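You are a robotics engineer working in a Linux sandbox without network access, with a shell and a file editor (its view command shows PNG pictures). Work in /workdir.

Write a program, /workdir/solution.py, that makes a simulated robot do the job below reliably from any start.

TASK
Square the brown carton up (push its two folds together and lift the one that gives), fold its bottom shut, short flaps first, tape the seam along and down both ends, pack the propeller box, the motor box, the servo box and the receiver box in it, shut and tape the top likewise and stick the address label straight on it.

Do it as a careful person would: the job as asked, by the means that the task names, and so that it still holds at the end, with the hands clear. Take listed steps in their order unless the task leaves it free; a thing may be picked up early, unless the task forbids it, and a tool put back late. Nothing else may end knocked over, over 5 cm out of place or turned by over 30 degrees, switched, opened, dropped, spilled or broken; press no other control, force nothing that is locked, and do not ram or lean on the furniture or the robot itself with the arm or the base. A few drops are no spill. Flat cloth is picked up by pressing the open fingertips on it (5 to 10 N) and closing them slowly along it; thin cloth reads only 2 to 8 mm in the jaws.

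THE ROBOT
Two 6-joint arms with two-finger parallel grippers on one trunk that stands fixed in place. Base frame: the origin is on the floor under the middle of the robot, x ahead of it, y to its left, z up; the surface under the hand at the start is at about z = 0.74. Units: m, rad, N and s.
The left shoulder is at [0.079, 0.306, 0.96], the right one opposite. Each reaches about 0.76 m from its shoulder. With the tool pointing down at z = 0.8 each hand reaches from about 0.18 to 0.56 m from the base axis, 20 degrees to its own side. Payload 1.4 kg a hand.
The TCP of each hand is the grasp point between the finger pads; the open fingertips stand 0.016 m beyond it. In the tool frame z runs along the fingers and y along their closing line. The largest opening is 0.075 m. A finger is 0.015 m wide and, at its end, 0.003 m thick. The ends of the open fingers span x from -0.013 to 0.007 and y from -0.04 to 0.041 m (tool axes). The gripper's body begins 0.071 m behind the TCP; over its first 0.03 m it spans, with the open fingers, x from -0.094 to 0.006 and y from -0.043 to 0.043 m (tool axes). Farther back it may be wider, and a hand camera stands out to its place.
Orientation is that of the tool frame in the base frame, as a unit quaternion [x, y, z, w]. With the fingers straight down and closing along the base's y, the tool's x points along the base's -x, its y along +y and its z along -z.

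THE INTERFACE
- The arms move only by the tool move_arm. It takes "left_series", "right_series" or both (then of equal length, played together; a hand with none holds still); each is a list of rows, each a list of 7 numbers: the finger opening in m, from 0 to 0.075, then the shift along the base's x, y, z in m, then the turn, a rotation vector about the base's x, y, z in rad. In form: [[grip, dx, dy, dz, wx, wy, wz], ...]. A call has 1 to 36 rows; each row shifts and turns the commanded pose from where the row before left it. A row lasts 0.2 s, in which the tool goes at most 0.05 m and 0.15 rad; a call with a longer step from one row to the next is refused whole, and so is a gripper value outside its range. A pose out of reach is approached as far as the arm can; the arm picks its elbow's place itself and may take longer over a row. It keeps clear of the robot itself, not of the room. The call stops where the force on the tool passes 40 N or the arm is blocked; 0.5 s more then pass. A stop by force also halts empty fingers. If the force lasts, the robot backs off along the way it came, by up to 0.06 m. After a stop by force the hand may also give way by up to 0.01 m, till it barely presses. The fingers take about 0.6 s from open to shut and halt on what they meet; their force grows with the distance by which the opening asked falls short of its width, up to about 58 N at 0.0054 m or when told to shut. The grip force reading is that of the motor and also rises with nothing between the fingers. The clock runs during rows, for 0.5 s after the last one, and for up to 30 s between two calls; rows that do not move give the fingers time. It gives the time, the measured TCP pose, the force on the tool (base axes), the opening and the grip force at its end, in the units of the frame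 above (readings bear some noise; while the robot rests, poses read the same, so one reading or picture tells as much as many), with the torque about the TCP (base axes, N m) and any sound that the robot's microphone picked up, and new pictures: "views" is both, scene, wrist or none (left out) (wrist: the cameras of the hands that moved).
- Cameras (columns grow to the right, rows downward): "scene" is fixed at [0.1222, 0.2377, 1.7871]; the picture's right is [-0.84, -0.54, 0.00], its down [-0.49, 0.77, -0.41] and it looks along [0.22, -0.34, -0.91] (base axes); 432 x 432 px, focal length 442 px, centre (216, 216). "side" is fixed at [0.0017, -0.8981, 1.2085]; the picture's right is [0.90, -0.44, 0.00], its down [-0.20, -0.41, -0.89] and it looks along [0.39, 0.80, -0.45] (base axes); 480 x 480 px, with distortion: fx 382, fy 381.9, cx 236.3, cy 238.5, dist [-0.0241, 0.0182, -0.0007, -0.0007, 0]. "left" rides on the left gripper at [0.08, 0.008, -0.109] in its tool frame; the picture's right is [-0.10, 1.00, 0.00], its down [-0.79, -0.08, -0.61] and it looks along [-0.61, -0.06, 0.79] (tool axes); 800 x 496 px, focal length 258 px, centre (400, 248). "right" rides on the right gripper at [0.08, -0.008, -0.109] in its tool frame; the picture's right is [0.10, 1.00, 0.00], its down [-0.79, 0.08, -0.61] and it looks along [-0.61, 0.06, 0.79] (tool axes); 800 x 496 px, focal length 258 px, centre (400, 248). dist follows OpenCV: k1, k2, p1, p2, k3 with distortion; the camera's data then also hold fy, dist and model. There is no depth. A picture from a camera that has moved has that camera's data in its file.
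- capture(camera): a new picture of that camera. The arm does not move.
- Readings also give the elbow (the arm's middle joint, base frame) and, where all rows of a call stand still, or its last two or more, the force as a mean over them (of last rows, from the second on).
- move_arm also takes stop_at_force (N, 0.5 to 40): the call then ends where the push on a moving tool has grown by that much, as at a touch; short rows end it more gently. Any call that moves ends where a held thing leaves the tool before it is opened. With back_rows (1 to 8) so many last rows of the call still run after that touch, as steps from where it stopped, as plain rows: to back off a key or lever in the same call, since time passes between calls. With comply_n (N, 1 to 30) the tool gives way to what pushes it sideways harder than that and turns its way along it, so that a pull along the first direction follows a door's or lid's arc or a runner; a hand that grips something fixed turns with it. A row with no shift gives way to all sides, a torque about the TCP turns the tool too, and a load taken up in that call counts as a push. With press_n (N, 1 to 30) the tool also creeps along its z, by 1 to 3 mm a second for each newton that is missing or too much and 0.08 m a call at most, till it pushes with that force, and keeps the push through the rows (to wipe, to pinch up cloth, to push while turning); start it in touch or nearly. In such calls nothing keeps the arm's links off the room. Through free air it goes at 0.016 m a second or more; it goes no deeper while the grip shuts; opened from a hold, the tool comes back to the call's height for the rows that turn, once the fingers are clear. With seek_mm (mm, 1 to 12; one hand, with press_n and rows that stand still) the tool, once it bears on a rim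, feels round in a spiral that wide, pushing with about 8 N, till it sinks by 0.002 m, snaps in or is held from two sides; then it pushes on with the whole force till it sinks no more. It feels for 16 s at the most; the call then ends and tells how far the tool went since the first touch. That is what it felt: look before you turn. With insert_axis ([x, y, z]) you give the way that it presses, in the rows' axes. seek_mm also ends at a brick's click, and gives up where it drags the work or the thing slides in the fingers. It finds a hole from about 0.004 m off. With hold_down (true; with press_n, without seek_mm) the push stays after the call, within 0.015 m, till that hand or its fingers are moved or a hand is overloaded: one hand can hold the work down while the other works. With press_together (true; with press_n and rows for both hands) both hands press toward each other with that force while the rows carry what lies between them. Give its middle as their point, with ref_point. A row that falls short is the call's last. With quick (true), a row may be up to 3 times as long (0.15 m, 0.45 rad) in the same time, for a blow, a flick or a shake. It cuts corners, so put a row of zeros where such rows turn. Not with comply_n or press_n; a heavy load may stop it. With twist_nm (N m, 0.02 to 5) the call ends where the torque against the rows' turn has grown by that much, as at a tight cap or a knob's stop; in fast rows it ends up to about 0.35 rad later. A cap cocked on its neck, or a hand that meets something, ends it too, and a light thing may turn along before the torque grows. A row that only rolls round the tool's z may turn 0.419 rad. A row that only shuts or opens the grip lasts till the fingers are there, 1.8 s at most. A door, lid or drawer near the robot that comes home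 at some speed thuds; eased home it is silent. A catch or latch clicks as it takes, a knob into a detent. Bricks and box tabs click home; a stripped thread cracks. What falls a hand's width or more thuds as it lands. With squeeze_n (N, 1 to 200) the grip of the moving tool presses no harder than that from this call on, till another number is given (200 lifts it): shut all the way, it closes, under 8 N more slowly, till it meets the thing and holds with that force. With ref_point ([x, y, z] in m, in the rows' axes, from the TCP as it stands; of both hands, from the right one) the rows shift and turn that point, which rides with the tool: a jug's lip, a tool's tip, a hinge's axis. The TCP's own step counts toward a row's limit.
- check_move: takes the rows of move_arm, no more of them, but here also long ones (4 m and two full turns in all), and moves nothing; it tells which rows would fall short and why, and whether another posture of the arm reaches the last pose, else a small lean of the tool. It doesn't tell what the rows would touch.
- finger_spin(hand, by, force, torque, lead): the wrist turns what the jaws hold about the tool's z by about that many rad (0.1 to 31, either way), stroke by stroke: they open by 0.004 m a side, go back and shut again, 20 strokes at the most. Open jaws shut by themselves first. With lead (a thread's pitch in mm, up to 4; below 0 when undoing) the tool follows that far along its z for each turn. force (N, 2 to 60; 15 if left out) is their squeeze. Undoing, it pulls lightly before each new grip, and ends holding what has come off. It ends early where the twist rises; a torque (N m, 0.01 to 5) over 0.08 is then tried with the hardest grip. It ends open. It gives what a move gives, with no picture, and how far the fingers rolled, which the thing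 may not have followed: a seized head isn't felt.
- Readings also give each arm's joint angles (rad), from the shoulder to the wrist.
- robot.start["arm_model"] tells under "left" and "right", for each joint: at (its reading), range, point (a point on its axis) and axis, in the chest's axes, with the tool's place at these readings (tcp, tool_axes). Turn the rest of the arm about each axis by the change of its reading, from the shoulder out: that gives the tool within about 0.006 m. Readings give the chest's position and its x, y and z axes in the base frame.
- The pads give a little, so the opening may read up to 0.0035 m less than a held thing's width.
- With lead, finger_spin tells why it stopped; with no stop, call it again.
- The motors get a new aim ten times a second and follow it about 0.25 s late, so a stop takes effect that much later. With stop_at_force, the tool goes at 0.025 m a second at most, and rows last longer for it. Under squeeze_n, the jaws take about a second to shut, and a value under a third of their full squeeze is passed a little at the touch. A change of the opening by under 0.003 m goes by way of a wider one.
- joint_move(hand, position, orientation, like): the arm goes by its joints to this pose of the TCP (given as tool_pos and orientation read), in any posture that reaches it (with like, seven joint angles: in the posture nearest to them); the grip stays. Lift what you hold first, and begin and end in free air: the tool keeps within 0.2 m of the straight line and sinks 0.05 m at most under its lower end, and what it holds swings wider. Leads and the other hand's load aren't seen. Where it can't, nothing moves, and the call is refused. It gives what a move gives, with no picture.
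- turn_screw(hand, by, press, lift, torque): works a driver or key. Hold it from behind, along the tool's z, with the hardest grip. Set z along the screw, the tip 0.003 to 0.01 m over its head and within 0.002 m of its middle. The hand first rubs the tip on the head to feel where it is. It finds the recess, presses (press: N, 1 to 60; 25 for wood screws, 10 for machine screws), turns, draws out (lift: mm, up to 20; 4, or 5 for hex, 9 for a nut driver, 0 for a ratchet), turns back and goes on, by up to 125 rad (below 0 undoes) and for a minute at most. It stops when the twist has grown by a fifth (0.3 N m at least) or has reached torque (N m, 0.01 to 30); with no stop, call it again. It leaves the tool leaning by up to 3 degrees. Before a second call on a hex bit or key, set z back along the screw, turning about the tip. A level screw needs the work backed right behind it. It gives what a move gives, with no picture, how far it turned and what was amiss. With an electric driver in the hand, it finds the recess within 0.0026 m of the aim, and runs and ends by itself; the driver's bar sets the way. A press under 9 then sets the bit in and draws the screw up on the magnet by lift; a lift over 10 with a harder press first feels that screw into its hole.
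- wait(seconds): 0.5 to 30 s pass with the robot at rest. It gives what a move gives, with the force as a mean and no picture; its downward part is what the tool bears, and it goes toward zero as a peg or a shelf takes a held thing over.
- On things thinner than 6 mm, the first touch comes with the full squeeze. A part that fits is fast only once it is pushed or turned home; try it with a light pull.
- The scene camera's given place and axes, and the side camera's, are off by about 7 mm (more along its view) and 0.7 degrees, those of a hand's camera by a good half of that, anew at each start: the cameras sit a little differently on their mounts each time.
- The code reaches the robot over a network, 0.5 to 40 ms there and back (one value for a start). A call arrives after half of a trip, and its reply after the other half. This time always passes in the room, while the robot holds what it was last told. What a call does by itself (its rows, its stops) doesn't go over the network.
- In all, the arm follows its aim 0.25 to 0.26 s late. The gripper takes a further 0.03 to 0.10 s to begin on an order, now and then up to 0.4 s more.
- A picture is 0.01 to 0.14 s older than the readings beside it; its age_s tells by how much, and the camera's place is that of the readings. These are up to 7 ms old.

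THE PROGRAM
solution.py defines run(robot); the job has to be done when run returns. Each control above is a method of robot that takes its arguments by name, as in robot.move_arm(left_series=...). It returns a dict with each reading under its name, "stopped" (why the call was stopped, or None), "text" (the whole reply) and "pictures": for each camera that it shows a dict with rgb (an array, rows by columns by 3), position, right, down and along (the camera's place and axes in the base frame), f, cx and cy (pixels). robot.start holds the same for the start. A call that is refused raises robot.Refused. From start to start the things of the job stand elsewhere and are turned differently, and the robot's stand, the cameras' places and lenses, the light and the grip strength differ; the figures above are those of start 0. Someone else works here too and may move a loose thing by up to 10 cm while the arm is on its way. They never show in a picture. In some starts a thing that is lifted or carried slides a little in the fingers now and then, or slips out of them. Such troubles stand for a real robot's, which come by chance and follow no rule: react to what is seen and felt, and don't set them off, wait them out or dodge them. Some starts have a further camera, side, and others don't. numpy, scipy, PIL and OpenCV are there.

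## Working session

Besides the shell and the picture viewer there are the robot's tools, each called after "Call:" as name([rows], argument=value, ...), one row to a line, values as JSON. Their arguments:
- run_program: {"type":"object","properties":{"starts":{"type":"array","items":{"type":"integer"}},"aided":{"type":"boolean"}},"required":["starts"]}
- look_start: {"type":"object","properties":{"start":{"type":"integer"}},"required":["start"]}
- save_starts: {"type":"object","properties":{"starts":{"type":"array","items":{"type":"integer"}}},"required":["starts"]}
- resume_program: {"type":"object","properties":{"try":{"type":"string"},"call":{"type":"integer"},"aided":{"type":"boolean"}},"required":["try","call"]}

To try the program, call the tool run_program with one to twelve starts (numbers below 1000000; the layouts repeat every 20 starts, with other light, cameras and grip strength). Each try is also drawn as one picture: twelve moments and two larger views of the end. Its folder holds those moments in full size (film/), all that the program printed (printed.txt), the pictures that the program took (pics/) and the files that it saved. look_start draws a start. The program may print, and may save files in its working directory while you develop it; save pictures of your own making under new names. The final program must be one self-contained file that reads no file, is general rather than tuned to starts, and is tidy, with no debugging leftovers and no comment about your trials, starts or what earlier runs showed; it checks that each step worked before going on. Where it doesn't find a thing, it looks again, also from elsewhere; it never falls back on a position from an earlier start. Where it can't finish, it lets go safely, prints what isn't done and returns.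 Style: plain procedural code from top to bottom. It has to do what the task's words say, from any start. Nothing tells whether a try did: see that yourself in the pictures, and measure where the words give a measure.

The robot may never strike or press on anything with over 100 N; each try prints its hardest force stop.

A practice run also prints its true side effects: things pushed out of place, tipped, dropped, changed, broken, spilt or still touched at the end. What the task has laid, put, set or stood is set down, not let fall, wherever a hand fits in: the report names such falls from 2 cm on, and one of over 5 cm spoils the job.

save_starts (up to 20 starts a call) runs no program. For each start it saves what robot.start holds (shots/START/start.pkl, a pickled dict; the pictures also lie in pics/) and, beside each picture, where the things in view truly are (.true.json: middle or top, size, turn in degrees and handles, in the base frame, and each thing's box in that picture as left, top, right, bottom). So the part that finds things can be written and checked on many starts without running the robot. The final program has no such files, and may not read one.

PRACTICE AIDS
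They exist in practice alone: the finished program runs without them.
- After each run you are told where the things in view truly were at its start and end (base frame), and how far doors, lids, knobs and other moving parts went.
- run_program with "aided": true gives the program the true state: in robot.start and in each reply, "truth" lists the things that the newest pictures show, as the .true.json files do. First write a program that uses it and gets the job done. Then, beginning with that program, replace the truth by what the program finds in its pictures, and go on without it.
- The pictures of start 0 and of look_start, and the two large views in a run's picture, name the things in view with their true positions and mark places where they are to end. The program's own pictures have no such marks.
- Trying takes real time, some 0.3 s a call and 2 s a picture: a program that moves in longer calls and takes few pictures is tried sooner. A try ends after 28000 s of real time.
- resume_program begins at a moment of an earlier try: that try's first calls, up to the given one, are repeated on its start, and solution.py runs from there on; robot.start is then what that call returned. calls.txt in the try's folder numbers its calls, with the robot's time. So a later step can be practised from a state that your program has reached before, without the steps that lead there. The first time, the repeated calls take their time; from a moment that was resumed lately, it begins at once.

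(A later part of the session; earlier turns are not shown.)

```bash
cd /workdir/dev; cat fit.py survey.py wrap.py build.py G
```

```text
from body import *

LONG, WIDE, HIGH, BOARD, FLAP = 0.24, 0.17, 0.101, 0.0035, 0.085
CELL = 0.005
# Each colour's hue and its leeway in degrees, its least saturation, and the mix of red, green and blue that sets it off.
COLOURS = {"red": (6, 22, 0.35, (1, -1, 0)), "yellow": (80, 12, 0.6, (0, 1, -1)), "green": (140, 22, 0.2, (-1.5, 1.5, 0)),
           "blue": (238, 20, 0.2, (-1.5, 0, 1.5))}


def ramp(x, a, b):
    return np.clip((x - a) / (b - a), 0, 1).astype(np.float32)


def table_grey(view):
    """The table's colour in this picture."""
    spots = np.array([[x, y, TABLE] for x in np.arange(0.22, 0.62, 0.01) for y in np.arange(-0.5, 0.2, 0.01)])
    px = project(view, spots[(spots - view["T"][:3, 3]) @ view["T"][:3, 2] > 0.03])
    c = sample(view["smooth"], px[((px > 0) & (px < np.array(view["rgb"].shape[1::-1]) - 1)).all(1)]) + 1
    c = c[(c[:, 1] > 0.8 * np.median(c[:, 1])) & (np.abs(np.log(c[:, 0] * c[:, 2] / c[:, 1] ** 2)) < 0.2) & (np.log(c[:, 0] / c[:, 2]) > -0.1)]
    warm = np.log(c[:, 0] / c[:, 2])
    return np.median(c[warm < np.percentile(warm, 10) + 0.15], 0)


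def tint(view, colour):
    """Two layers: how far each pixel differs from the table toward this colour, and how like the colour it is."""
    if colour not in view:
        lin = (view["smooth"] / view["grey"]).astype(np.float32)
        u, w = np.moveaxis(-np.diff(np.log(lin + 0.03)), -1, 0)
        strength, light = np.hypot(u, w), lin[..., 1]
        if colour == "brown":
            level = lin[..., 0] - lin[..., 2]
            like = ramp(u, 0.08, 0.16) * ramp(w, 0.08, 0.18) * ramp(w - u, -0.25, -0.1) * ramp(w - 2 * u, 0.45, 0.25) * ramp(level, 0.06, 0.11)
        elif colour == "redness":
            level, like = u, (u + 3) / 4
        elif colour == "white":
            level, like = light - 0.6, ramp(light, 1.05, 1.3) * ramp(strength, 0.2, 0.12)
        elif colour == "table":
            level, like = light, ramp(light, 0.55, 0.7) * ramp(light, 1.4, 1.25) * ramp(strength, 0.11, 0.07)
        else:
            hue, leeway, least, mix = COLOURS[colour]
            level = lin @ np.float32(mix)
            like = ramp(np.abs((np.degrees(np.arctan2(w, u)) - hue + 180) % 360 - 180), 1.5 * leeway, leeway) * ramp(strength, 0.8 * least, 1.2 * least)
        view[colour] = np.dstack([level, like])
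    return view[colour]


def rim_samples(view, T, faces, hidden, step=7):
    """Points on the outline of these quadrilaterals as seen from T: face, corner, and part of the way to the next."""
    scale = 3
    px = project(view, faces, T)
    front = (((faces - T[:3, 3]) @ T[:3, 2]) > 0.01).all(1)
    h, w = hidden.shape
    cover = np.zeros((h * scale, w * scale), np.uint8)
    for face, quad, whole in zip(faces, px, front):
        if not whole:
            fine = np.linspace(face, np.roll(face, -1, 0), 30).reshape(-1, 3)
            quad = project(view, fine[(fine - T[:3, 3]) @ T[:3, 2] > 0.01], T)
        if len(quad) > 2:
            cv2.fillConvexPoly(cover, cv2.convexHull(((quad + 0.5) * scale).astype(np.int32)), 1)
    picks = []
    for i, face in enumerate(faces):
        for k in range(4):
            n = int(np.clip(np.linalg.norm(px[i, k] - px[i, (k + 1) % 4]) / step, 2, 60))
            picks += [(i, k, t) for t in (np.arange(n) + 0.5) / n]
    picks = np.array(picks)
    i, k = picks[:, 0].astype(int), picks[:, 1].astype(int)
    P = rim_points(faces, picks)
    p = project(view, P, T)
    along = project(view, P + 1e-3 * (faces[i, (k + 1) % 4] - faces[i, k]), T) - p
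    normal = along[:, ::-1] * [1, -1] / (np.linalg.norm(along, axis=1, keepdims=True) + 1e-12)
    inward = project(view, P + 1e-2 * (faces[i].mean(1) - P), T) - p
    normal *= np.where((normal * inward).sum(1) > 0, -1, 1)[:, None]
    ok = ((P - T[:3, 3]) @ T[:3, 2] > 0.02) & ((p > 3) & (p < [w - 4, h - 4])).all(1)
    ok &= sample(cover, (p + 1.5 * normal + 0.5) * scale) == 0
    ok &= sample(cover, (p - 2 * normal + 0.5) * scale) == 1
    ok &= sample(hidden, p) == 0
    return picks[ok], p[ok], normal[ok]


def rim_points(faces, picks):
    i, k, t = picks[:, 0].astype(int), picks[:, 1].astype(int), picks[:, 2:]
    return faces[i, k] * (1 - t) + faces[i, (k + 1) % 4] * t


def find_rim(image, hidden, p, normal, reach):
    """Where, along each normal, the thing ends. image holds a colour contrast and how like the thing each pixel is."""
    d = np.arange(-reach - 3, reach + 3.01, 0.5)
    px = p[:, None] + d[:, None] * normal[:, None]
    level, like = np.moveaxis(sample(image, px), -1, 0)
    blind = (sample(hidden, px) > 0) | ((px < 1) | (px > np.array(hidden.shape[::-1]) - 2)).any(-1)
    n = len(d) - 12
    inside = sum(level[:, j:j + n] for j in (1, 2, 3, 4)) / 4
    outside = sum(level[:, j:j + n] for j in (8, 9, 10, 11)) / 4
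    score = (inside - outside) / (np.abs(inside) + 0.1) * like[:, 2:2 + n] * ~(blind[:, :n] | blind[:, 12:])
    best = (score * np.exp(-0.5 * (d[6:-6] / reach) ** 2)).argmax(1)
    rows = np.arange(len(p))[:, None]
    near = best[:, None] + np.arange(2, 11)
    slope = np.maximum(level[rows, near - 1] - level[rows, near + 1], 0) ** 2 + 1e-9
    return (slope * d[near]).sum(1) / slope.sum(1), ramp(score[rows[:, 0], best], 0.2, 0.45)


def fit_outline(scene, x, spread, views, reaches, colour):
    """Fit x so that the faces of scene(x) = (faces, camera poses) have the outline that the views show.

    Returns x, its covariance, and for each view the rim points expected and those found where expected."""
    start, x, spread = np.array(x, float), np.array(x, float), np.array(spread, float)
    for reach in reaches:
        faces, cameras = scene(x)
        found = []
        for view, T in zip(views, cameras):
            picks, p, normal = rim_samples(view, T, faces, view["hidden"])
            shift, weight = find_rim(tint(view, colour), view["hidden"], p, normal, reach) if len(p) else (np.zeros(0),) * 2
            found.append((picks, p + shift[:, None] * normal, normal, weight))

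        def misses(x):
            faces, cameras = scene(x)
            return [((project(v, rim_points(faces, f[0]), T) - f[1]) * f[2]).sum(1) for v, T, f in zip(views, cameras, found)]

        weight = np.concatenate([f[3] for f in found])
        now = np.concatenate(misses(x))
        J = np.column_stack([(np.concatenate(misses(x + 1e-3 * e)) - now) / 1e-3 for e in np.diag(spread)])
        step = np.zeros(len(x))
        for scale in (reach / 2, reach / 3, reach / 4, reach / 4):
            w = weight / (1 + ((now + J @ step) / scale) ** 2) ** 2 / max(1, reach / 4) ** 2
            H = J.T @ (w[:, None] * J) + np.eye(len(x))
            step = -np.linalg.solve(H, J.T @ (w * now) + (x - start) / spread)
        x = x + step * spread
    tally = np.array([(len(m), ((np.abs(m) < 1.5) & (f[3] > 0.3)).sum()) for m, f in zip(misses(x), found)])
    return x, np.linalg.inv(H) * np.outer(spread, spread), tally


def table_map(view, colour, cells):
    """How like this colour the picture is at these places, from -1 to 1, and 0 where it does not show them."""
    px = project(view, cells)
    known = ((cells - view["T"][:3, 3]) @ view["T"][:3, 2] > 0.03) & ((px > 1) & (px < np.array(view["rgb"].shape[1::-1]) - 2)).all(-1)
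    return (2 * sample(tint(view, colour)[..., 1], px) - 1) * (known & (sample(view["hidden"], px) == 0))


def level_grid(middle, span, height):
    x, y = np.meshgrid(*[c + np.arange(-span, span, CELL) for c in middle[:2]], indexing="ij")
    return np.dstack([x, y, np.full(x.shape, height)])


def match(views, colour, faces, near, span, yaws):
    """The place (x, y, yaw), within span of near, where the outline of these faces best covers the colour, and how well."""
    size = np.linalg.norm(faces[..., :2], axis=-1).max()
    half, band = int(size / CELL) + 14, min(0.025, 0.4 * size) / CELL
    cells = level_grid(near, span + half * CELL, TABLE + faces[..., 2].max())
    votes = [table_map(view, colour, cells) for view in views]
    allowed = (np.linalg.norm(cells[..., :2] - near[:2], axis=-1) < span) & (np.abs(cells[..., :2] - (0.42, -0.1)) < (0.36, 0.68)).all(-1)
    best = (-np.inf,)
    for yaw in yaws:
        points, score, shown = apply(frame(*near[:2], yaw), faces), 0, 0
        for view, vote in zip(views, votes):
            eye, cover = view["T"][:3, 3], np.zeros((2 * half + 1,) * 2, np.uint8)
            shadow = eye + (points - eye) * (cells[0, 0, 2] - eye[2]) / (points[..., 2:] - eye[2])
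            for quad in (shadow[..., 1::-1] - near[1::-1]) / CELL + half:
                cv2.fillConvexPoly(cover, cv2.convexHull((16 * quad).astype(np.int32)), 1, shift=4)
            inside, outside = (cv2.distanceTransform(m, cv2.DIST_L2, 3) for m in (cover, 1 - cover))
            kernel, ring = np.where(inside > band, 0.3, cover), (outside > 0) & (outside <= band)
            kernel = (kernel / kernel.sum() - ring / ring.sum()).astype(np.float32) / 2
            score = score + cv2.filter2D(vote, -1, kernel, borderType=cv2.BORDER_CONSTANT)
            shown = shown + cv2.filter2D(np.abs(vote), -1, np.abs(kernel), borderType=cv2.BORDER_CONSTANT)
        score = np.where(allowed, score / np.maximum(shown, 1) ** 0.5, -1)
        k = np.unravel_index(score.argmax(), score.shape)
        if score[k] > best[0]:
            best = (score[k], np.array([*cells[k][:2], yaw]))
    return best[::-1]


def fit_shape(views, colour, shape, x, spread):
    """Fit x so that the faces shape(x) have the outline that the views show, each camera being a little off.

    Returns x, the share of the outline in view that is found there, and how far x may be off."""
    n = len(x)
    slack = [[0.002] * 3 + [0.005] * 3 if view["camera"] in HANDS else [0.001] * 3 + [0.0005] * 3 for view in views]

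    def scene(y):
        return shape(y[:n]), [view["T"] @ nudge(d) for view, d in zip(views, y[n:].reshape(-1, 6))]

    y, C, tally = fit_outline(scene, np.r_[x, np.zeros(6 * len(views))], np.r_[spread, np.ravel(slack)], views, (12, 8, 6, 4, 3, 2, 2), colour)
    return y[:n], tally[:, 1].sum() / (tally[:, 0].sum() + 2), np.sqrt(np.diag(C))[:n]


def nudge(x):
    return pose(x[:3], turn(x[3:6]))
from fit import *
from plan import *

TIPS = np.array([[0.005, -0.039, 0.015], [0.005, 0.039, 0.015]])


def look(camera, hide_loads=True):
    """A new picture with its corrected camera pose and a mask of the robot."""
    return seen(camera, S["robot"].capture(camera=camera)["pictures"][camera], hide_loads)


def seen(camera, picture, hide_loads=True):
    view = view_of(picture)
    view["camera"] = camera
    view["T"] = measured(camera) @ S["mount"][camera] if camera in HANDS else S["mount"][camera]
    view["grey"] = S["grey"][camera] if camera in S["grey"] else table_grey(view)
    others = [p for h in HANDS if h != camera for p in arm_parts(h, measured(h), gap(h))]
    loads = [apply(measured(h), cuboid(b[:3] - b[3], b[:3] + b[3])) for h in HANDS for b in S["load"][h]]
    view["hidden"] = paint(view, others + loads * hide_loads + [BEAM, POST], 16 if camera in HANDS else 5)
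    if camera in HANDS:
        view["read"] = as_read(camera)
        view["hidden"] |= paint(view, [apply(measured(camera), p) for p in hand_parts(camera, gap(camera))[:6]], 14)
    return view


def flat_faces():
    """The upper layer of the flat carton. Its middle is the origin, y points to the left fold, x to the top flaps."""
    left, slot = (LONG + WIDE) / 2 + 0.0016, (LONG - WIDE) / 2

    def quad(y0, y1, x0, x1):
        return [[x, y, np.interp(y, [slot, left], [0.0135, 0.007])] for x, y in ((x0, y0), (x0, y1), (x1, y1), (x1, y0))]

    faces = [quad(slot, left, -0.047, 0.047), quad(-left, slot, -HIGH / 2, HIGH / 2)]
    for s in (-1, 1):
        faces += [quad(slot + 0.0033, left - 0.0037, s * 0.047, s * 0.1358), quad(0.0037 - left, slot - 0.0033, s * HIGH / 2, s * 0.1358)]
    return np.array(faces)


def find_flat(view):
    place = match([view], "brown", flat_faces(), np.array([0.4, -0.1, 0]), 0.4, np.radians(np.arange(-45, 46, 3)))[0]
    return fit_outline(lambda x: (apply(frame(*x), flat_faces()), [view["T"]]), place, [0.02, 0.02, 0.1], [view], (6, 4, 3, 2), "brown")[0]


def viewpoints(hand, K, count):
    """Poses, as unlike as may be, from which the hand's camera sees the flat carton at K."""
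    chance, distance, pool = np.random.default_rng(0), gauge(hand), []
    for _ in range(2500):
        d = chance.uniform([-0.25, -0.33, 0.19], [0.15, 0.33, 0.42])
        R = aim(-d, Y) @ rot(Z, chance.uniform(0, 360)) @ rot(X, chance.uniform(-30, 0)) @ rot(Y, chance.uniform(-25, 25))
        q, room = joints(hand, pose(K[:3, 3] + d, R) @ inv(S["mount"][hand]))
        if np.linalg.norm(d) < 0.45 and room > 0.12 and distance(*balls(hand, q, OPEN)).min() > MARGIN:
            pool.append(q)
    pool, home, chosen = np.array(pool), joints(hand, parking(hand))[0], []
    for _ in range(count):
        spread = np.min([np.linalg.norm((pool - q) * [2, 2, 2, 1, 1.3, 0.5], axis=1) for q in chosen or [home]], 0)
        chosen.append(pool[spread.argmax() if chosen else spread.argmin()])
    order = [home]
    while chosen:
        order.append(chosen.pop(np.argmin([np.abs(q - order[-1]).max() for q in chosen])))
    return [links(hand, q)[-1] for q in order[1:]]


def sight(view, place):
    """The camera's pose relative to the flat carton, with its covariance, or None if the outline does not fit."""
    faces = flat_faces()
    T = inv(frame(*match([view], "brown", faces, place, 0.13, place[2] + np.radians(np.arange(-15, 16, 3)))[0])) @ view["T"]
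    wide = view["camera"] in HANDS
    x, C, tally = fit_outline(lambda x: (faces, [T @ nudge(x)]), np.zeros(6), [0.03] * 3 + [0.1 if wide else 0.03] * 3, [view],
                              (24, 18, 12, 8, 5, 3, 3, 2) if wide else (4, 3, 2, 2), "brown")
    if tally[0, 1] > max(30, 0.6 * tally[0, 0]):
        return view["camera"], view.get("read"), T @ nudge(x), C


def fingertips(hand, views):
    """Where the corners of the open fingertips show in the hand's camera, or None."""
    red = np.percentile([v["rgb"][..., 0] for v in views], 75, axis=0).astype(np.float32)
    tips = []
    for u, v in project(views[0], TIPS, S["mount"][hand]):
        x0, y0 = int(u) - 28, int(v) - 32
        patch = cv2.resize(red[y0:y0 + 64, x0:x0 + 56], None, fx=4, fy=4, interpolation=cv2.INTER_CUBIC)
        dark, light = np.percentile(patch[-40:], 15), np.median(patch[:40])
        if light < 1.8 * dark:
            return None
        labels = cv2.connectedComponents((patch < 0.45 * dark + 0.55 * light).astype(np.uint8))[1]
        ys, xs = np.nonzero(labels == np.bincount(labels[-1][labels[-1] > 0]).argmax())
        if ys.min() < 8:
            return None
        tips.append([x0 + (xs[ys < ys.min() + 8].mean() + 0.5) / 4 - 0.5, y0 + ys.min() / 4 - 0.5])
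    return views[0], np.array(tips)


def calibrate(sightings, tips, place, mounts):
    """Fit the arms' errors, the cameras' mounts and the carton's place to the sightings."""
    cameras = (*HANDS, "scene")
    spread = np.r_[[0.1, 0.1, 0.3], [0.015, 0.015, 0.02, 0.045, 0.03, 0.05, 0.005, 0.005, 0.005] * 2,
                   ([0.004] * 3 + [0.007] * 3) * 2, [0.008] * 3 + [0.012] * 3]
    slack = np.diag([0.0012] * 3 + [0.005] * 3) ** 2
    whiten = [np.linalg.inv(np.linalg.cholesky(C + slack * (c in HANDS))) for c, _, _, C in sightings]
    middle = {h: pose([0.33, BASE[h][1] / 2, 0.87], aim(-Z, -X)) for h in HANDS}

    def split(y):
        x = y * spread
        error = {h: np.r_[e[:6], e[6:] + (middle[h] - truly(h, middle[h], e))[:3, 3] + e[6:]] for h, e in zip(HANDS, x[3:21].reshape(2, 9))}
        return place + x[:3], error, {c: mounts[c] @ nudge(n) for c, n in zip(cameras, x[21:].reshape(3, 6))}

    def misses(y):
        at, error, mount = split(y)
        out = []
        for (c, read, T, _), W in zip(sightings, whiten):
            D = inv(frame(*at) @ T) @ (truly(c, read, error[c]) @ mount[c] if c in HANDS else mount[c])
            out.append(W @ np.r_[D[:3, 3], rotvec(D[:3, :3])])
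        out += [(project(t[0], TIPS, mount[h]) - t[1]).ravel() / 1.2 for h, t in tips.items() if t]
        return np.concatenate(out + [y])

    y = np.zeros(len(spread))
    for step in range(4):
        r = misses(y)
        if step < 2:
            J = np.column_stack([(misses(y + 1e-3 * e) - r) / 1e-3 for e in np.eye(len(y))])
        misfit = np.sqrt((r[:6 * len(sightings)].reshape(-1, 6) ** 2).mean(1))
        weight = np.ones(len(r))
        weight[:6 * len(sightings)] = np.repeat(1 / np.sqrt(1 + (step > 0) * (misfit / 2) ** 4), 6)
        y -= np.linalg.lstsq(J * weight[:, None], r * weight, rcond=None)[0]
    at, S["error"], mount = split(y)
    S["mount"].update(mount)
    return at, misfit


def table_edges(views, place):
    """The lines that bound the grey table round the flat carton, as rows (nx, ny, offset)."""
    cells = level_grid(place, 0.6, TABLE)
    grey = (sum(table_map(view, "table", cells) for view in views) > 0.3) & (cells[..., 0] < 0.72)
    own = (np.abs(apply(inv(frame(*place)), cells)[..., :2]) < (0.145, 0.215)).all(-1)
    labels = cv2.connectedComponents(cv2.morphologyEx((grey | own).astype(np.uint8), cv2.MORPH_OPEN, np.ones((5, 5))))[1]
    return ConvexHull(cells[labels == np.median(labels[own])][:, :2]).equations


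def find_leaflet(views, place):
    """Note where the leaflet leans behind the carton. If it is not made out, the room where it may stand stays barred."""
    def sheet(length):
        return np.array([[[0, -0.211, 0], [0, 0.211, 0], [0, 0.211, length], [0, -0.211, length]]]) @ rot(Y, 30).T + 0.003 * Z

    near = place_of(frame(*place) @ pose(0.28 * X))
    near = match(views, "white", sheet(0.05), near, 0.14, near[2] + np.radians(np.arange(-30, 31, 3)))[0]
    at, share, doubt = fit_shape(views, "white", lambda x: apply(frame(*x), sheet(0.301)), near, [0.03, 0.03, 0.1])
    DBG[0]("leaflet", place_of(inv(frame(*place)) @ frame(*near)), place_of(inv(frame(*place)) @ frame(*at)), np.degrees(at[2]), share)
    if share > 0.55:
        S["world"]["leaflet"] = [block(frame(*at) @ pose(0 * X, rot(Y, 30)), (-0.005, -0.215, 0), (0.2, 0.215, 0.305))]


def survey():
    """Look at the flat carton from many sides to learn how the arms and cameras truly stand. Gives the carton's place."""
    mounts = dict(S["mount"])
    S["world"]["unseen"] = [block(np.eye(4), (0, -2, TABLE), (2, 2, TABLE + 0.085))]
    for hand in HANDS:
        travel(hand, parking(hand), OPEN)
    scene = look("scene")
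    S["grey"]["scene"] = scene["grey"]
    guess = place = find_flat(scene)
    sightings, tips, views = [s for s in [sight(scene, place)] if s], {}, [scene]
    S["world"]["leaflet"] = [block(frame(*place) @ pose(0.22 * X, rot(Y, 20)), (0, -0.35, 0), (0.3, 0.35, 0.36))]
    for hand in HANDS:
        own = []
        for T in viewpoints(hand, frame(*place), 8):
            travel(hand, T)
            own.append(look(hand))
            found = sight(own[-1], place)
            if found:
                sightings.append(found)
                place = calibrate(sightings, tips, guess, mounts)[0]
        S["grey"][hand] = np.median([v["grey"] for v in own], 0)
        tips[hand] = fingertips(hand, own)
        views += own
        park(hand)
    place, misfit = calibrate(sightings, tips, guess, mounts)
    good = [s[0] for s, m in zip(sightings, misfit) if m < 3]
    moved = np.linalg.norm((find_flat(dict(look("scene"), T=scene["T"])) - guess) * (1, 1, 0.2))
    DBG[0]("survey", place, misfit, moved)
    if min(good.count(hand) for hand in HANDS) < 4 or moved > 0.006:
        S["error"], S["mount"] = {h: np.zeros(9) for h in HANDS}, mounts
        raise Trouble("the pictures of the flat carton do not agree")
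    for view in views:
        c = view["camera"]
        view["T"] = truly(c, view["read"], S["error"][c]) @ S["mount"][c] if c in HANDS else S["mount"][c]
    S["edges"] = table_edges(views, place)
    find_leaflet(views, place)
    return place
# ---- development wrapper ----
import pickle, time, sys, glob, traceback
np.set_printoptions(precision=3, suppress=True, linewidth=220)
RESUME=None; LAST=99; EXTRA=None
KNOWN=('stops so far','left_','right_','chest','truth','pictures','text','stopped','taken','left joints allow','right joints allow')
SKIP=('run','attempt','play','go','go_both','<lambda>','<genexpr>','<dictcomp>','<listcomp>','g','caller','dbg','look','pause')
TRUE={}
def caller(n=2): return '<'.join([f.name for f in traceback.extract_stack() if f.name not in SKIP][::-1][:n])
class Logged:
    def __init__(s, robot):
        s.r=robot; s.out=open('log.txt','w',buffering=1); s.std=sys.stdout; sys.stdout=s.out; s.start=robot.start; s.Refused=robot.Refused; s.n=0; s.t0=time.time()
    def keep(s,name,kw,r):
        e={k:v for k,v in r.items() if k!='pictures'}
        e['pictures']={c:{k:v for k,v in p.items() if k!='rgb'} for c,p in r.get('pictures',{}).items()}
        if 'truth' in r: TRUE.update({t['name']:dict(t,call=s.n) for t in r['truth']})
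        with open('log.pkl','ab') as f: pickle.dump((s.n,name,kw,e,{k:v for k,v in S.items() if k not in('robot','reading')}),f)
        for c,p in r.get('pictures',{}).items(): cv2.imwrite(f'p{s.n:03d}_{c}.png',p['rgb'][...,::-1],[cv2.IMWRITE_PNG_COMPRESSION,1])
    def __getattr__(s,name):
        f=getattr(s.r,name)
        def g(**kw):
            r=f(**kw); s.n+=1; s.keep(name,kw,r)
            if name=='capture': print(f'#{s.n} pic {kw["camera"]} {caller(1)}'); return r
            extra={k:v for k,v in r.items() if not (k=='t' or k.startswith(KNOWN))}
            out=f"#{s.n} t={r.get('t'):.0f} {caller()} "
            for h in HANDS:
                if h+'_series' in kw:
                    T=truly(h,as_read(h,r),S['error'][h]); A=aimed(h)
                    out+=f"{h[0].upper()} e={','.join('%.0f'%v for v in (T[:3,3]-A[:3,3])*1000)} a={np.degrees(apart(A,T)[1]):.0f} F={','.join('%.0f'%v for v in r[h+'_force'])} g={r[h+'_finger_gap']*1e3:.1f} "
            if r.get('stopped'): out+=' STOP '+str(r['stopped']).replace('the force on the tool ','').replace('stopped in ','').split(';')[0][:90]
            if extra: out+=' !'+str(list(extra.values()))[:200]
            print(out)
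            return r
        return g
def true_carton(recent=4):
    T={k[13:]:t for k,t in TRUE.items() if k.startswith('brown carton') and t['call']>=S['robot'].n-recent}
    if not T: return ''
    out=''
    if '' in T and 'back wall' in T:
        f,b=np.array(T['']['centre']),np.array(T['back wall']['centre']); m=(f+b)/2; out+=f"mid {m[0]:.3f} {m[1]:.3f} {m[2]-TABLE:.3f} "
    if '' in T: out+=f"yaw {T['']['yaw']:.0f} tilt {T[''].get('tilt',0):.0f} "
    return out+' '.join(sorted(''.join(w[0] for w in k.split()[:2]).upper()+'=%.0f'%t['now'] for k,t in T.items() if 'now' in t and (abs(t['now'])>=1.5 if 'flap' in k else k=='left wall')))
def state(x): return f"{x[0]:.3f} {x[1]:.3f} yaw {np.degrees(x[2]):.1f} sh {np.degrees(x[3]):.0f} up {np.degrees(x[4:8]).round().astype(int)} lo {np.degrees(x[8:12]).round().astype(int)} {'L' if x[12]>.5 else ''}"
def dbg(tag,*a):
    if tag=='carton': print('  > carton',state(a[0]) if a[0] is not None else None,'share %.2f'%a[1],'| TRUE',true_carton())
    elif tag=='guess': print('    guess',state(a[0]),'->',state(a[1]),'%.2f'%a[2])
    elif tag=='spot':
        t=TRUE.get({'label':'address label','gun':'red tape gun'}.get(a[0],a[0])); e=''
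        if t:
            per={'label':180,'gun':360,'motor box':90}.get(a[0],180)
            e=f"| err {np.round((a[1][:2]-t['centre'][:2])*1e3)} {(np.degrees(a[1][2])-t['yaw']-90*(a[0]=='label')+per/2)%per-per/2:.0f} z {t['centre'][2]-TABLE:.3f} age {S['robot'].n-t['call']}"
        print('  > spot',a[0],a[1],'%.2f %.2f'%a[2:4],a[4],e)
    elif tag=='show':
        for c in ('scene','side'):
            if c in S['mount']: S['robot'].capture(camera=c)
        print('  > show',a[0],true_carton(2))
    elif tag=='trouble':
        print('  > TROUBLE',sys.exc_info()[1],'@','<'.join([f.name for f in traceback.extract_tb(sys.exc_info()[2])][::-1][:6])); dbg('show','trouble')
        print(f'call {S["robot"].n} trouble:',str(sys.exc_info()[1])[:90],'@','<'.join([f.name for f in traceback.extract_tb(sys.exc_info()[2]) if f.name not in SKIP+('require',)][::-1][:3]),file=S['robot'].std)
    else: print('  >',tag,*[np.round(v,4) if isinstance(v,(float,np.floating)) else str(v).replace('\n','') for v in a])
def run(robot):
    L=Logged(robot); DBG[0]=dbg; first=0
    try:
        if RESUME:
            with open(glob.glob(f'/workdir/runs/{RESUME[0]}*')[0]+'/log.pkl','rb') as f:
                while True:
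                    e=pickle.load(f)
                    if e[0]==RESUME[1]: break
            S.update(e[4]); S.update(robot=L,reading=robot.start); L.n=RESUME[1]; first=S['step']
        else:
            begin(L); furnish(); S.update(packed=[], taped=[], tries=0, step=0)
        L.keep('start',{},robot.start)
        if EXTRA: return EXTRA()
        for k,(what,step,tries) in enumerate(STEPS):
            if first<=k<=LAST:
                S['step']=k; pause(0.5); print(f'== MARK {k} {what}: call {L.n} t={S["reading"]["t"]:.0f} wall {time.time()-L.t0:.0f} cpu {time.process_time():.0f}')
                if not attempt(step,tries):
                    print('NOT DONE',k,what,file=L.std); break
        attempt(let_go,2); dbg('show','end')
        print('end: call',L.n,'t',S['reading']['t'],'wall %.0f'%(time.time()-L.t0),true_carton(),file=L.std)
    except Exception:
        print(traceback.format_exc()); print(traceback.format_exc()[-900:],file=L.std)
"""build.py [final | dev [RUN CALL [extra.py]]]: join the library into /workdir/solution.py."""
import sys,re
D='/workdir/dev/'
PARTS=[('core','Geometry and the arms'),('cam','Cameras'),('body',None),('motion','Moving'),('plan','Finding a free way'),('fit','Fitting outlines to pictures'),
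       ('survey','Calibrating on the flat carton'),('see','Finding the things'),('carry','Picking up and putting down'),('handle','Opening and turning the carton'),
       ('flaps','Folding the flaps'),('tape','Taping'),('pack','Packing'),('label','The label'),('main','The job')]
def joined(debug):
    out=''
    for name,title in PARTS:
        s=open(D+name+'.py').read()
        s=re.sub(r'^from (%s) import \*\n'%'|'.join(p[0] for p in PARTS),'',s,flags=re.M).strip('\n')
        if not debug: s=re.sub(r'^ *DBG.*\n?','',s+'\n',flags=re.M).rstrip('\n')
        out+=('\n\n\n' if out else '')+(f'# {title}\n\n' if title and out else '')+s
    return out+'\n'
if __name__=='__main__':
    if sys.argv[1]=='final': s=joined(False)
    else:
        s=joined(True)+'\n\n'+open(D+'wrap.py').read()
        if len(sys.argv)>2: s+=f'\nRESUME=({sys.argv[2]!r},{int(sys.argv[3])})\n' if sys.argv[2]!='-' else ''
        if len(sys.argv)>4: s+='\n'+open(sys.argv[4]).read()
    compile(s,'solution','exec'); open('/workdir/solution.py','w').write(s); print(len(s.splitlines()),'lines')
#!/bin/bash
# G RUN_startK [from [to]] : summary lines, or everything between two calls
f=$(ls -d /workdir/runs/*$1 | tail -1)/log.txt
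if [ -z "$2" ]; then awk '/^#/{n=substr($1,2)} /^==|^  > |Trouble|STOP|!|backing/ && !/> (roll|carry|room|bare)/{print (substr($0,1,1)=="#"?"":n) $0}' $f | cut -c1-210
else awk -v a=$2 -v b=${3:-99999} '/^#/{n=substr($1,2)+0} n>=a&&n<=b' $f | grep -v " pic " | cut -c1-210; fi
```

```bash
cd /workdir; ls runs/069_start26 | grep -v '^p[0-9]' ; ls runs/069_start26/film; ls runs/069_start26 | grep '^p' | tail -8; cat runs/069_start26/printed.txt | tail -5; cat dev/mont.py
```

```text
calls.txt
film
film.png
log.pkl
log.txt
pics
printed.txt
solution.py
00_0s.png
01_110s.png
02_238s.png
03_495s.png
04_664s.png
05_840s.png
06_941s.png
07_1002s.png
08_1061s.png
09_1249s.png
10_1270s.png
11_1316s.png
p685_side.png
p706_left.png
p707_right.png
p710_scene.png
p711_scene.png
p712_side.png
pics
printed.txt
end: call 712 t 1315.2 wall 1261 mid 0.401 -0.159 0.052 yaw -63 tilt 90 BB=90 BT=90 FT=90 LT=90 LW=88 RT=90
"""mont.py RUN cols width item...  item = number[:x0,y0,x1,y1] ; wrist pictures are turned by 180 degrees"""
import sys,glob
from PIL import Image, ImageDraw
run=sorted(glob.glob(f"/workdir/runs/*{sys.argv[1]}"))[-1] if "start" in sys.argv[1] else sorted(glob.glob(f"/workdir/runs/{int(sys.argv[1]):03d}_*"))[0] if sys.argv[1].isdigit() else sorted(glob.glob("/workdir/runs/*"))[-1]
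cols=int(sys.argv[2]); W=int(sys.argv[3]); ims=[]
items=sys.argv[4:]
if len(items)==1 and items[0].split(':')[0] in('scene','side','left','right','all'):
    cam,_,cr=items[0].partition(':')
    items=[f.split('/')[-1][:-4]+':'+cr for f in sorted(glob.glob(run+'/p[0-9]*.png')) if (cam=='all' or cam in f.split('/')[-1]) and 'p000' not in f]
for it in items:
    n,_,crop=it.partition(':')
    fs=sorted(glob.glob(f'{run}/p{int(n):03d}_*.png')) if n.isdigit() else sorted(glob.glob(f'{run}/pics/{n}*.png')+glob.glob(f'{run}/{n}*.png'))
    for f in fs:
        im=Image.open(f).convert('RGB')
        if im.width==800: im=im.rotate(180)
        if crop: im=im.crop([int(v) for v in crop.split(',')])
        im=im.resize((W,int(im.height*W/im.width)),Image.LANCZOS)
        ImageDraw.Draw(im).text((3,3),f.split('/')[-1][:-4],fill=(255,255,0)); ims.append(im)
ims=ims or [Image.new("RGB",(W,20))]
rows=[ims[i:i+cols] for i in range(0,len(ims),cols)]
M=Image.new('RGB',(W*cols,sum(max(i.height for i in r) for r in rows))); y=0
for r in rows:
    for k,i in enumerate(r): M.paste(i,(k*W,y))
    y+=max(i.height for i in r)
M.save('/workdir/tmp/m.png'); print(M.size)
```

```bash
cd /workdir; dev/G 069_start16 | tail -90 | cut -c1-190
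```

```text
#363 t=643 roll<tape_on R e=9,2,26 a=7 F=3,-2,7 g=21.6  !['rip, rip']
#364 t=645 roll<tape_on R e=10,3,29 a=7 F=1,-2,6 g=21.6  !['rip']
#367 t=654 roll<tape_off R e=3,4,21 a=4 F=2,-0,6 g=21.6  !['rip, rip, rip']
#368 t=658 roll<tape_off R e=2,-7,-2 a=8 F=0,-3,3 g=22.0  !['rip']
#372 t=667 roll<tape_off R e=1,-5,-0 a=8 F=1,-3,1 g=21.7  !['rip']
#373 t=668 roll<tape_off R e=0,-3,0 a=6 F=1,-3,1 g=21.7  !['rip']
#376 t=671 roll<tape_off R e=-1,9,26 a=11 F=1,-2,-3 g=21.6  !["row 1 (row 1: the arm would meet the robot's body; short by 0.004 m and 0.017 rad)"]
376Trouble: an arm fell short
376  > TROUBLE an arm fell short @ play<go<roll<tape_off<tape_seam<tape
378  > show trouble mid 0.365 -0.152 0.136 yaw -56 tilt 90 BB=90 FB=90 LB=92 LW=88 RB=91
#381 t=675 withdraw<back_off R e=28,15,-51 a=0 F=-1,-1,-3 g=21.6  !["row 1 (row 1: the arm would meet the robot's body; short by 0.012 m and 0.0 rad)"]
381While backing off: an arm fell short
#383 t=680 travel<park R e=-68,600,68 a=107 F=1,-1,-3 g=21.6  !["row 1 (row 1: the arm would meet the robot's body; short by 0.022 m and 0.052 rad)"]
383While backing off: an arm fell short
#384 t=682 travel<park R e=-68,599,68 a=107 F=-0,-1,-4 g=21.6  !["row 1 (row 1: the arm would meet the robot's body; short by 0.022 m and 0.052 rad)"]
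384While backing off: an arm fell short
#386 t=698 travel<see_carton R e=2,-6,6 a=2 F=0,0,-3 g=21.6  !['snap']
392  > carton 0.359 -0.143 yaw 31.1 sh -1 up [90 90 90 90] lo [2 2 1 1]  share 0.89 | TRUE mid 0.359 -0.144 0.136 yaw -59 tilt 90 BB=90 FB=90 LB=92 LW=88 RB=91
#402 t=728 roll<tape_on R e=22,-28,1 a=15 F=5,-9,-4 g=21.6  !['rip']
404  > show tape starts mid 0.357 -0.146 0.136 yaw -59 tilt 90 BB=90 FB=90 LB=92 LW=88 RB=91
#405 t=730 roll<tape_on R e=21,-27,-3 a=16 F=3,-7,-7 g=21.6  !['rip']
#406 t=732 roll<tape_on R e=18,-25,5 a=13 F=4,-6,-2 g=21.7  !['rip']
#411 t=740 roll<tape_on R e=11,-2,28 a=6 F=2,-1,5 g=21.6  !['rip']
#412 t=742 roll<tape_on R e=11,-1,31 a=7 F=0,-2,7 g=21.6  !['rip']
#415 t=750 roll<tape_off R e=5,-4,16 a=4 F=1,-1,3 g=21.6  !['rip, rip']
#416 t=755 roll<tape_off R e=3,-11,1 a=8 F=1,-3,1 g=21.6  !['rip, rip, rip']
#422 t=765 roll<tape_off R e=3,-8,5 a=7 F=1,-3,0 g=21.6  !['rip']
#423 t=766 roll<tape_off R e=3,-6,5 a=5 F=1,-4,-0 g=21.6  !['rip']
#426 t=771 roll<tape_off R e=-5,23,-3 a=14 F=-4,8,-4 g=21.7  !['rip']
#428 t=773 roll<tape_off R e=-6,22,-0 a=13 F=-6,7,-2 g=21.7  !['rip']
430  > show tape down mid 0.357 -0.155 0.136 yaw -56 tilt 90 BB=90 BT=-6 FB=90 LB=92 LW=88 RB=91
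#435 t=786 roll<tape_off R e=-0,-3,-0 a=2 F=0,-0,-6 g=21.6  !['snap']
454  > carton 0.388 -0.161 yaw 36.8 sh -1 up [90 90 90 90] lo [-1  2  0  1]  share 0.86 | TRUE mid 0.386 -0.163 0.136 yaw -53 tilt 90 BB=90 FB=90 LB=92 LW=88 RB=91
454  > taped [0. 0. 1.] 1.0
454  > taped [-0.598  0.801  0.   ] None
457  > taped [-0.598  0.801  0.   ] None
460  > taped [-0.598  0.801  0.   ] 1.0
460  > taped [ 0.598 -0.801 -0.   ] None
463  > taped [ 0.598 -0.801 -0.   ] 1.0
464== MARK 6 turn the carton over: call 464 t=843 wall 823 cpu 101
#465 t=849 travel<hover L e=22,70,-21 a=22 F=-0,0,2 g=74.8  !["row 21 (row 21: the arm would meet the robot's body; short by 0.015 m and 0.052 rad)"]
465Trouble: an arm fell short
465  > TROUBLE an arm fell short @ play<travel<hover<clamp_and_carry<turn_over<attempt
467  > show trouble mid 0.386 -0.163 0.136 yaw -53 tilt 90 BB=90 FB=90 LB=92 LW=88
#469 t=851 withdraw<back_off L e=29,-2,-53 a=0 F=0,-1,-2 g=74.8  !["row 1 (row 1: the arm would meet the robot's body; short by 0.01 m and 0.0 rad)"]
469While backing off: an arm fell short
480  > carton 0.386 -0.160 yaw 37.5 sh -1 up [90 90 90 90] lo [0 2 2 2]  share 0.85 | TRUE mid 0.386 -0.163 0.136 yaw -53 tilt 90 BB=90 FB=90 LB=92 LW=88 RB=91
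506  > carton 0.369 -0.177 yaw 9.2 sh -2 up [90 90 90 90] lo [0 3 5 0] L share 0.87 | TRUE mid 0.370 -0.179 0.089 yaw -81 tilt 180 BB=90 FB=90 LB=90 LT=2 LW=88 RB=90
532  > carton 0.371 -0.162 yaw 29.0 sh 2 up [2 1 2 2] lo [90 90 90 90]  share 0.84 | TRUE mid 0.371 -0.163 0.052 yaw -61 tilt 90 BB=90 LW=88 RB=90
533== MARK 7 pack the boxes: call 533 t=968 wall 919 cpu 117
538  > spot propeller box [ 0.318 -0.582  0.007] 0.60 0.99 [0.002 0.002 0.005] | err [-0. -1.] 0 z 0.017 age 0
542  > shut propeller box 0.035
#554 t=994 release<stow R e=4,3,5 a=2 F=-0,0,2 g=35.0  !['']
#555 t=996 release<stow R e=5,4,4 a=2 F=-1,1,2 g=47.9  !['']
#556 t=999 stow<pack R e=2,-1,-2 a=1 F=-1,-0,-2 g=47.9  !['']
559  > inside propeller box 0.0084
566  > carton 0.371 -0.162 yaw 28.7 sh 2 up [2 0 3 2] lo [90 90 90 90]  share 0.86 | TRUE mid 0.371 -0.163 0.052 yaw -61 tilt 90 BB=90 LW=88 RB=90
571  > spot motor box [0.277 0.071 0.13 ] 0.75 0.98 [0.002 0.002 0.008] | err [-1.  5.] -1 z 0.020 age 0
576  > shut motor box 0.0514
590  > inside motor box 0.0044
597  > carton 0.372 -0.162 yaw 28.7 sh 2 up [2 1 2 2] lo [90 90 90 90]  share 0.88 | TRUE mid 0.371 -0.163 0.052 yaw -61 tilt 90 BB=90 LW=88 RB=90
602  > spot servo box [0.361 0.107 1.288] 0.64 0.98 [0.002 0.002 0.007] | err [-1.  9.] 1 z 0.018 age 0
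609  > shut servo box 0.0415
625  > inside servo box 0.0044
632  > carton 0.372 -0.163 yaw 28.7 sh 2 up [2 0 3 2] lo [90 90 90 90]  share 0.86 | TRUE mid 0.371 -0.163 0.052 yaw -61 tilt 90 BB=90 LW=88 RB=90
637  > spot receiver box [ 0.27   0.177 -0.309] 0.72 0.97 [0.002 0.002 0.007] | err [-2.  6.] 0 z 0.013 age 0
641  > shut receiver box 0.0439
659  > inside receiver box 0.0042
666  > carton 0.373 -0.162 yaw 28.1 sh 3 up [ 2 -1  3  2] lo [90 90 90 90]  share 0.87 | TRUE mid 0.373 -0.161 0.052 yaw -62 tilt 90 BB=90 FT=-2 LW=88 RB=90
667== MARK 8 fold the top's short flaps: call 667 t=1175 wall 1080 cpu 129
682  > carton 0.373 -0.160 yaw 28.0 sh 3 up [ 2 -2 59 80] lo [90 90 90 90]  share 0.80 | TRUE mid 0.371 -0.160 0.052 yaw -62 tilt 90 BB=90 FT=-2 LT=56 LW=88 RB=90 RT=79
683== MARK 9 fold the top's long flaps: call 683 t=1214 wall 1112 cpu 132
691  > pinched 0.0022
699  > show lying mid 0.371 -0.161 0.052 yaw -62 tilt 90 BB=90 FB=90 LB=90 LT=92 LW=88 RB=90 RT=101
707  > show far mid 0.373 -0.164 0.052 yaw -63 tilt 90 BB=90 FT=64 LB=90 LT=89 LW=88 RB=90 RT=87
715  > show ready mid 0.373 -0.164 0.052 yaw -63 tilt 90 BB=90 FT=90 LB=90 LT=90 LW=88 RB=90 RT=90
723  > show both mid 0.422 -0.129 0.052 yaw -53 tilt 90 BB=90 BT=13 FT=80 LB=90 LT=105 LW=88 RB=90 RT=89
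732  > carton 0.431 -0.123 yaw 39.7 sh 3 up [ 6 57 88 87] lo [90 90 90 90]  share 0.80 | TRUE mid 0.429 -0.122 0.052 yaw -50 tilt 90 BB=90 BT=5 FT=53 LB=90 LT=89 LW=88 RB=90 RT=86
732Trouble: the long flaps do not lie over the short ones
732  > TROUBLE the long flaps do not lie over the short ones @ require<long_flaps<attempt
734  > show trouble mid 0.429 -0.122 0.052 yaw -50 tilt 90 BB=90 BT=5 RB=90 RT=86
747  > carton 0.429 -0.121 yaw 39.6 sh 3 up [ 6 57 87 87] lo [90 90 90 90]  share 0.80 | TRUE mid 0.429 -0.122 0.052 yaw -50 tilt 90 BB=90 BT=5 FT=53 LT=89 LW=88 RB=90 RT=86
751Trouble: the right hand finds no free way
751  > TROUBLE the right hand finds no free way @ require<travel<hover<clamp_and_carry<to_work_spot<long_flaps
753  > show trouble mid 0.429 -0.122 0.052 yaw -50 tilt 90 BB=90 BT=5 FT=53 LT=89 LW=88 RB=90 RT=86
766  > carton 0.429 -0.121 yaw 39.6 sh 3 up [ 6 57 87 87] lo [90 90 90 90]  share 0.77 | TRUE mid 0.429 -0.122 0.052 yaw -50 tilt 90 BB=90 BT=5 FT=53 LT=89 LW=88 RB=90 RT=86
769Trouble: the right hand finds no free way
769  > TROUBLE the right hand finds no free way @ require<travel<hover<clamp_and_carry<to_work_spot<long_flaps
771  > show trouble mid 0.429 -0.122 0.052 yaw -50 tilt 90 BB=90 BT=5 FT=53 LT=89 LW=88 RB=90 RT=86
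779  > show end mid 0.429 -0.122 0.052 yaw -50 tilt 90 BB=90 BT=5 RB=90 RT=86
```

View /workdir/runs/069_start26/film.png

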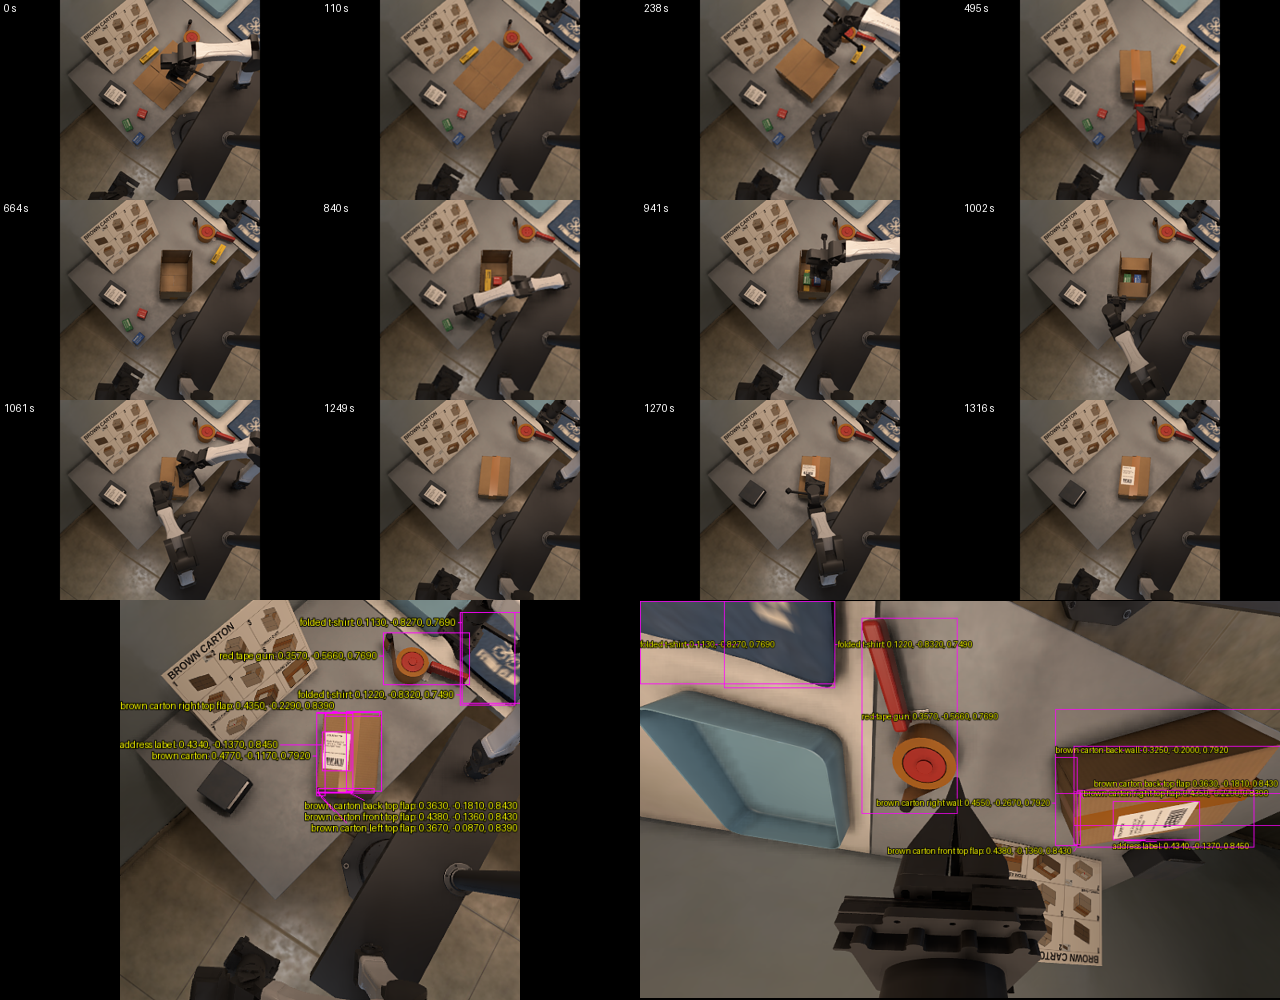

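```bash
cd /workdir; dev/G 069_start16 715 725; python3 dev/mont.py 069_start16 3 480 714:100,100,400,400 715:100,100,400,400 722:100,100,400,400 723:100,100,400,400 733:100,100,400,400 734:100,100,400,400
```

```text
  > show ready mid 0.373 -0.164 0.052 yaw -63 tilt 90 BB=90 FT=90 LB=90 LT=90 LW=88 RB=90 RT=90
#716 t=1264 start_long<fold_long R e=0,-2,-4 a=1 F=0,1,-2 g=0.1 
#717 t=1268 travel<hover R e=-6,-3,-1 a=2 F=1,-1,1 g=0.1 
#718 t=1269 settle<hover R e=-5,-3,-3 a=1 F=-0,-1,-2 g=0.1 
#719 t=1270 settle<hover R e=-2,-2,-2 a=1 F=-1,-1,-2 g=0.1 
#720 t=1271 settle<hover R e=1,-1,0 a=0 F=1,-1,0 g=0.1 
#721 t=1274 bend<start_long R e=-6,-3,-0 a=2 F=-4,-2,4 g=0.1 
  > show both mid 0.422 -0.129 0.052 yaw -53 tilt 90 BB=90 BT=13 FT=80 LB=90 LT=105 LW=88 RB=90 RT=89
#724 t=1300 fold_long<long_flaps 
#725 t=1302 bend<fold_long L e=-1,5,-5 a=1 F=-2,3,1 g=0.0 R e=-0,-2,1 a=0 F=2,0,-0 g=0.1 
(1440, 960)
```

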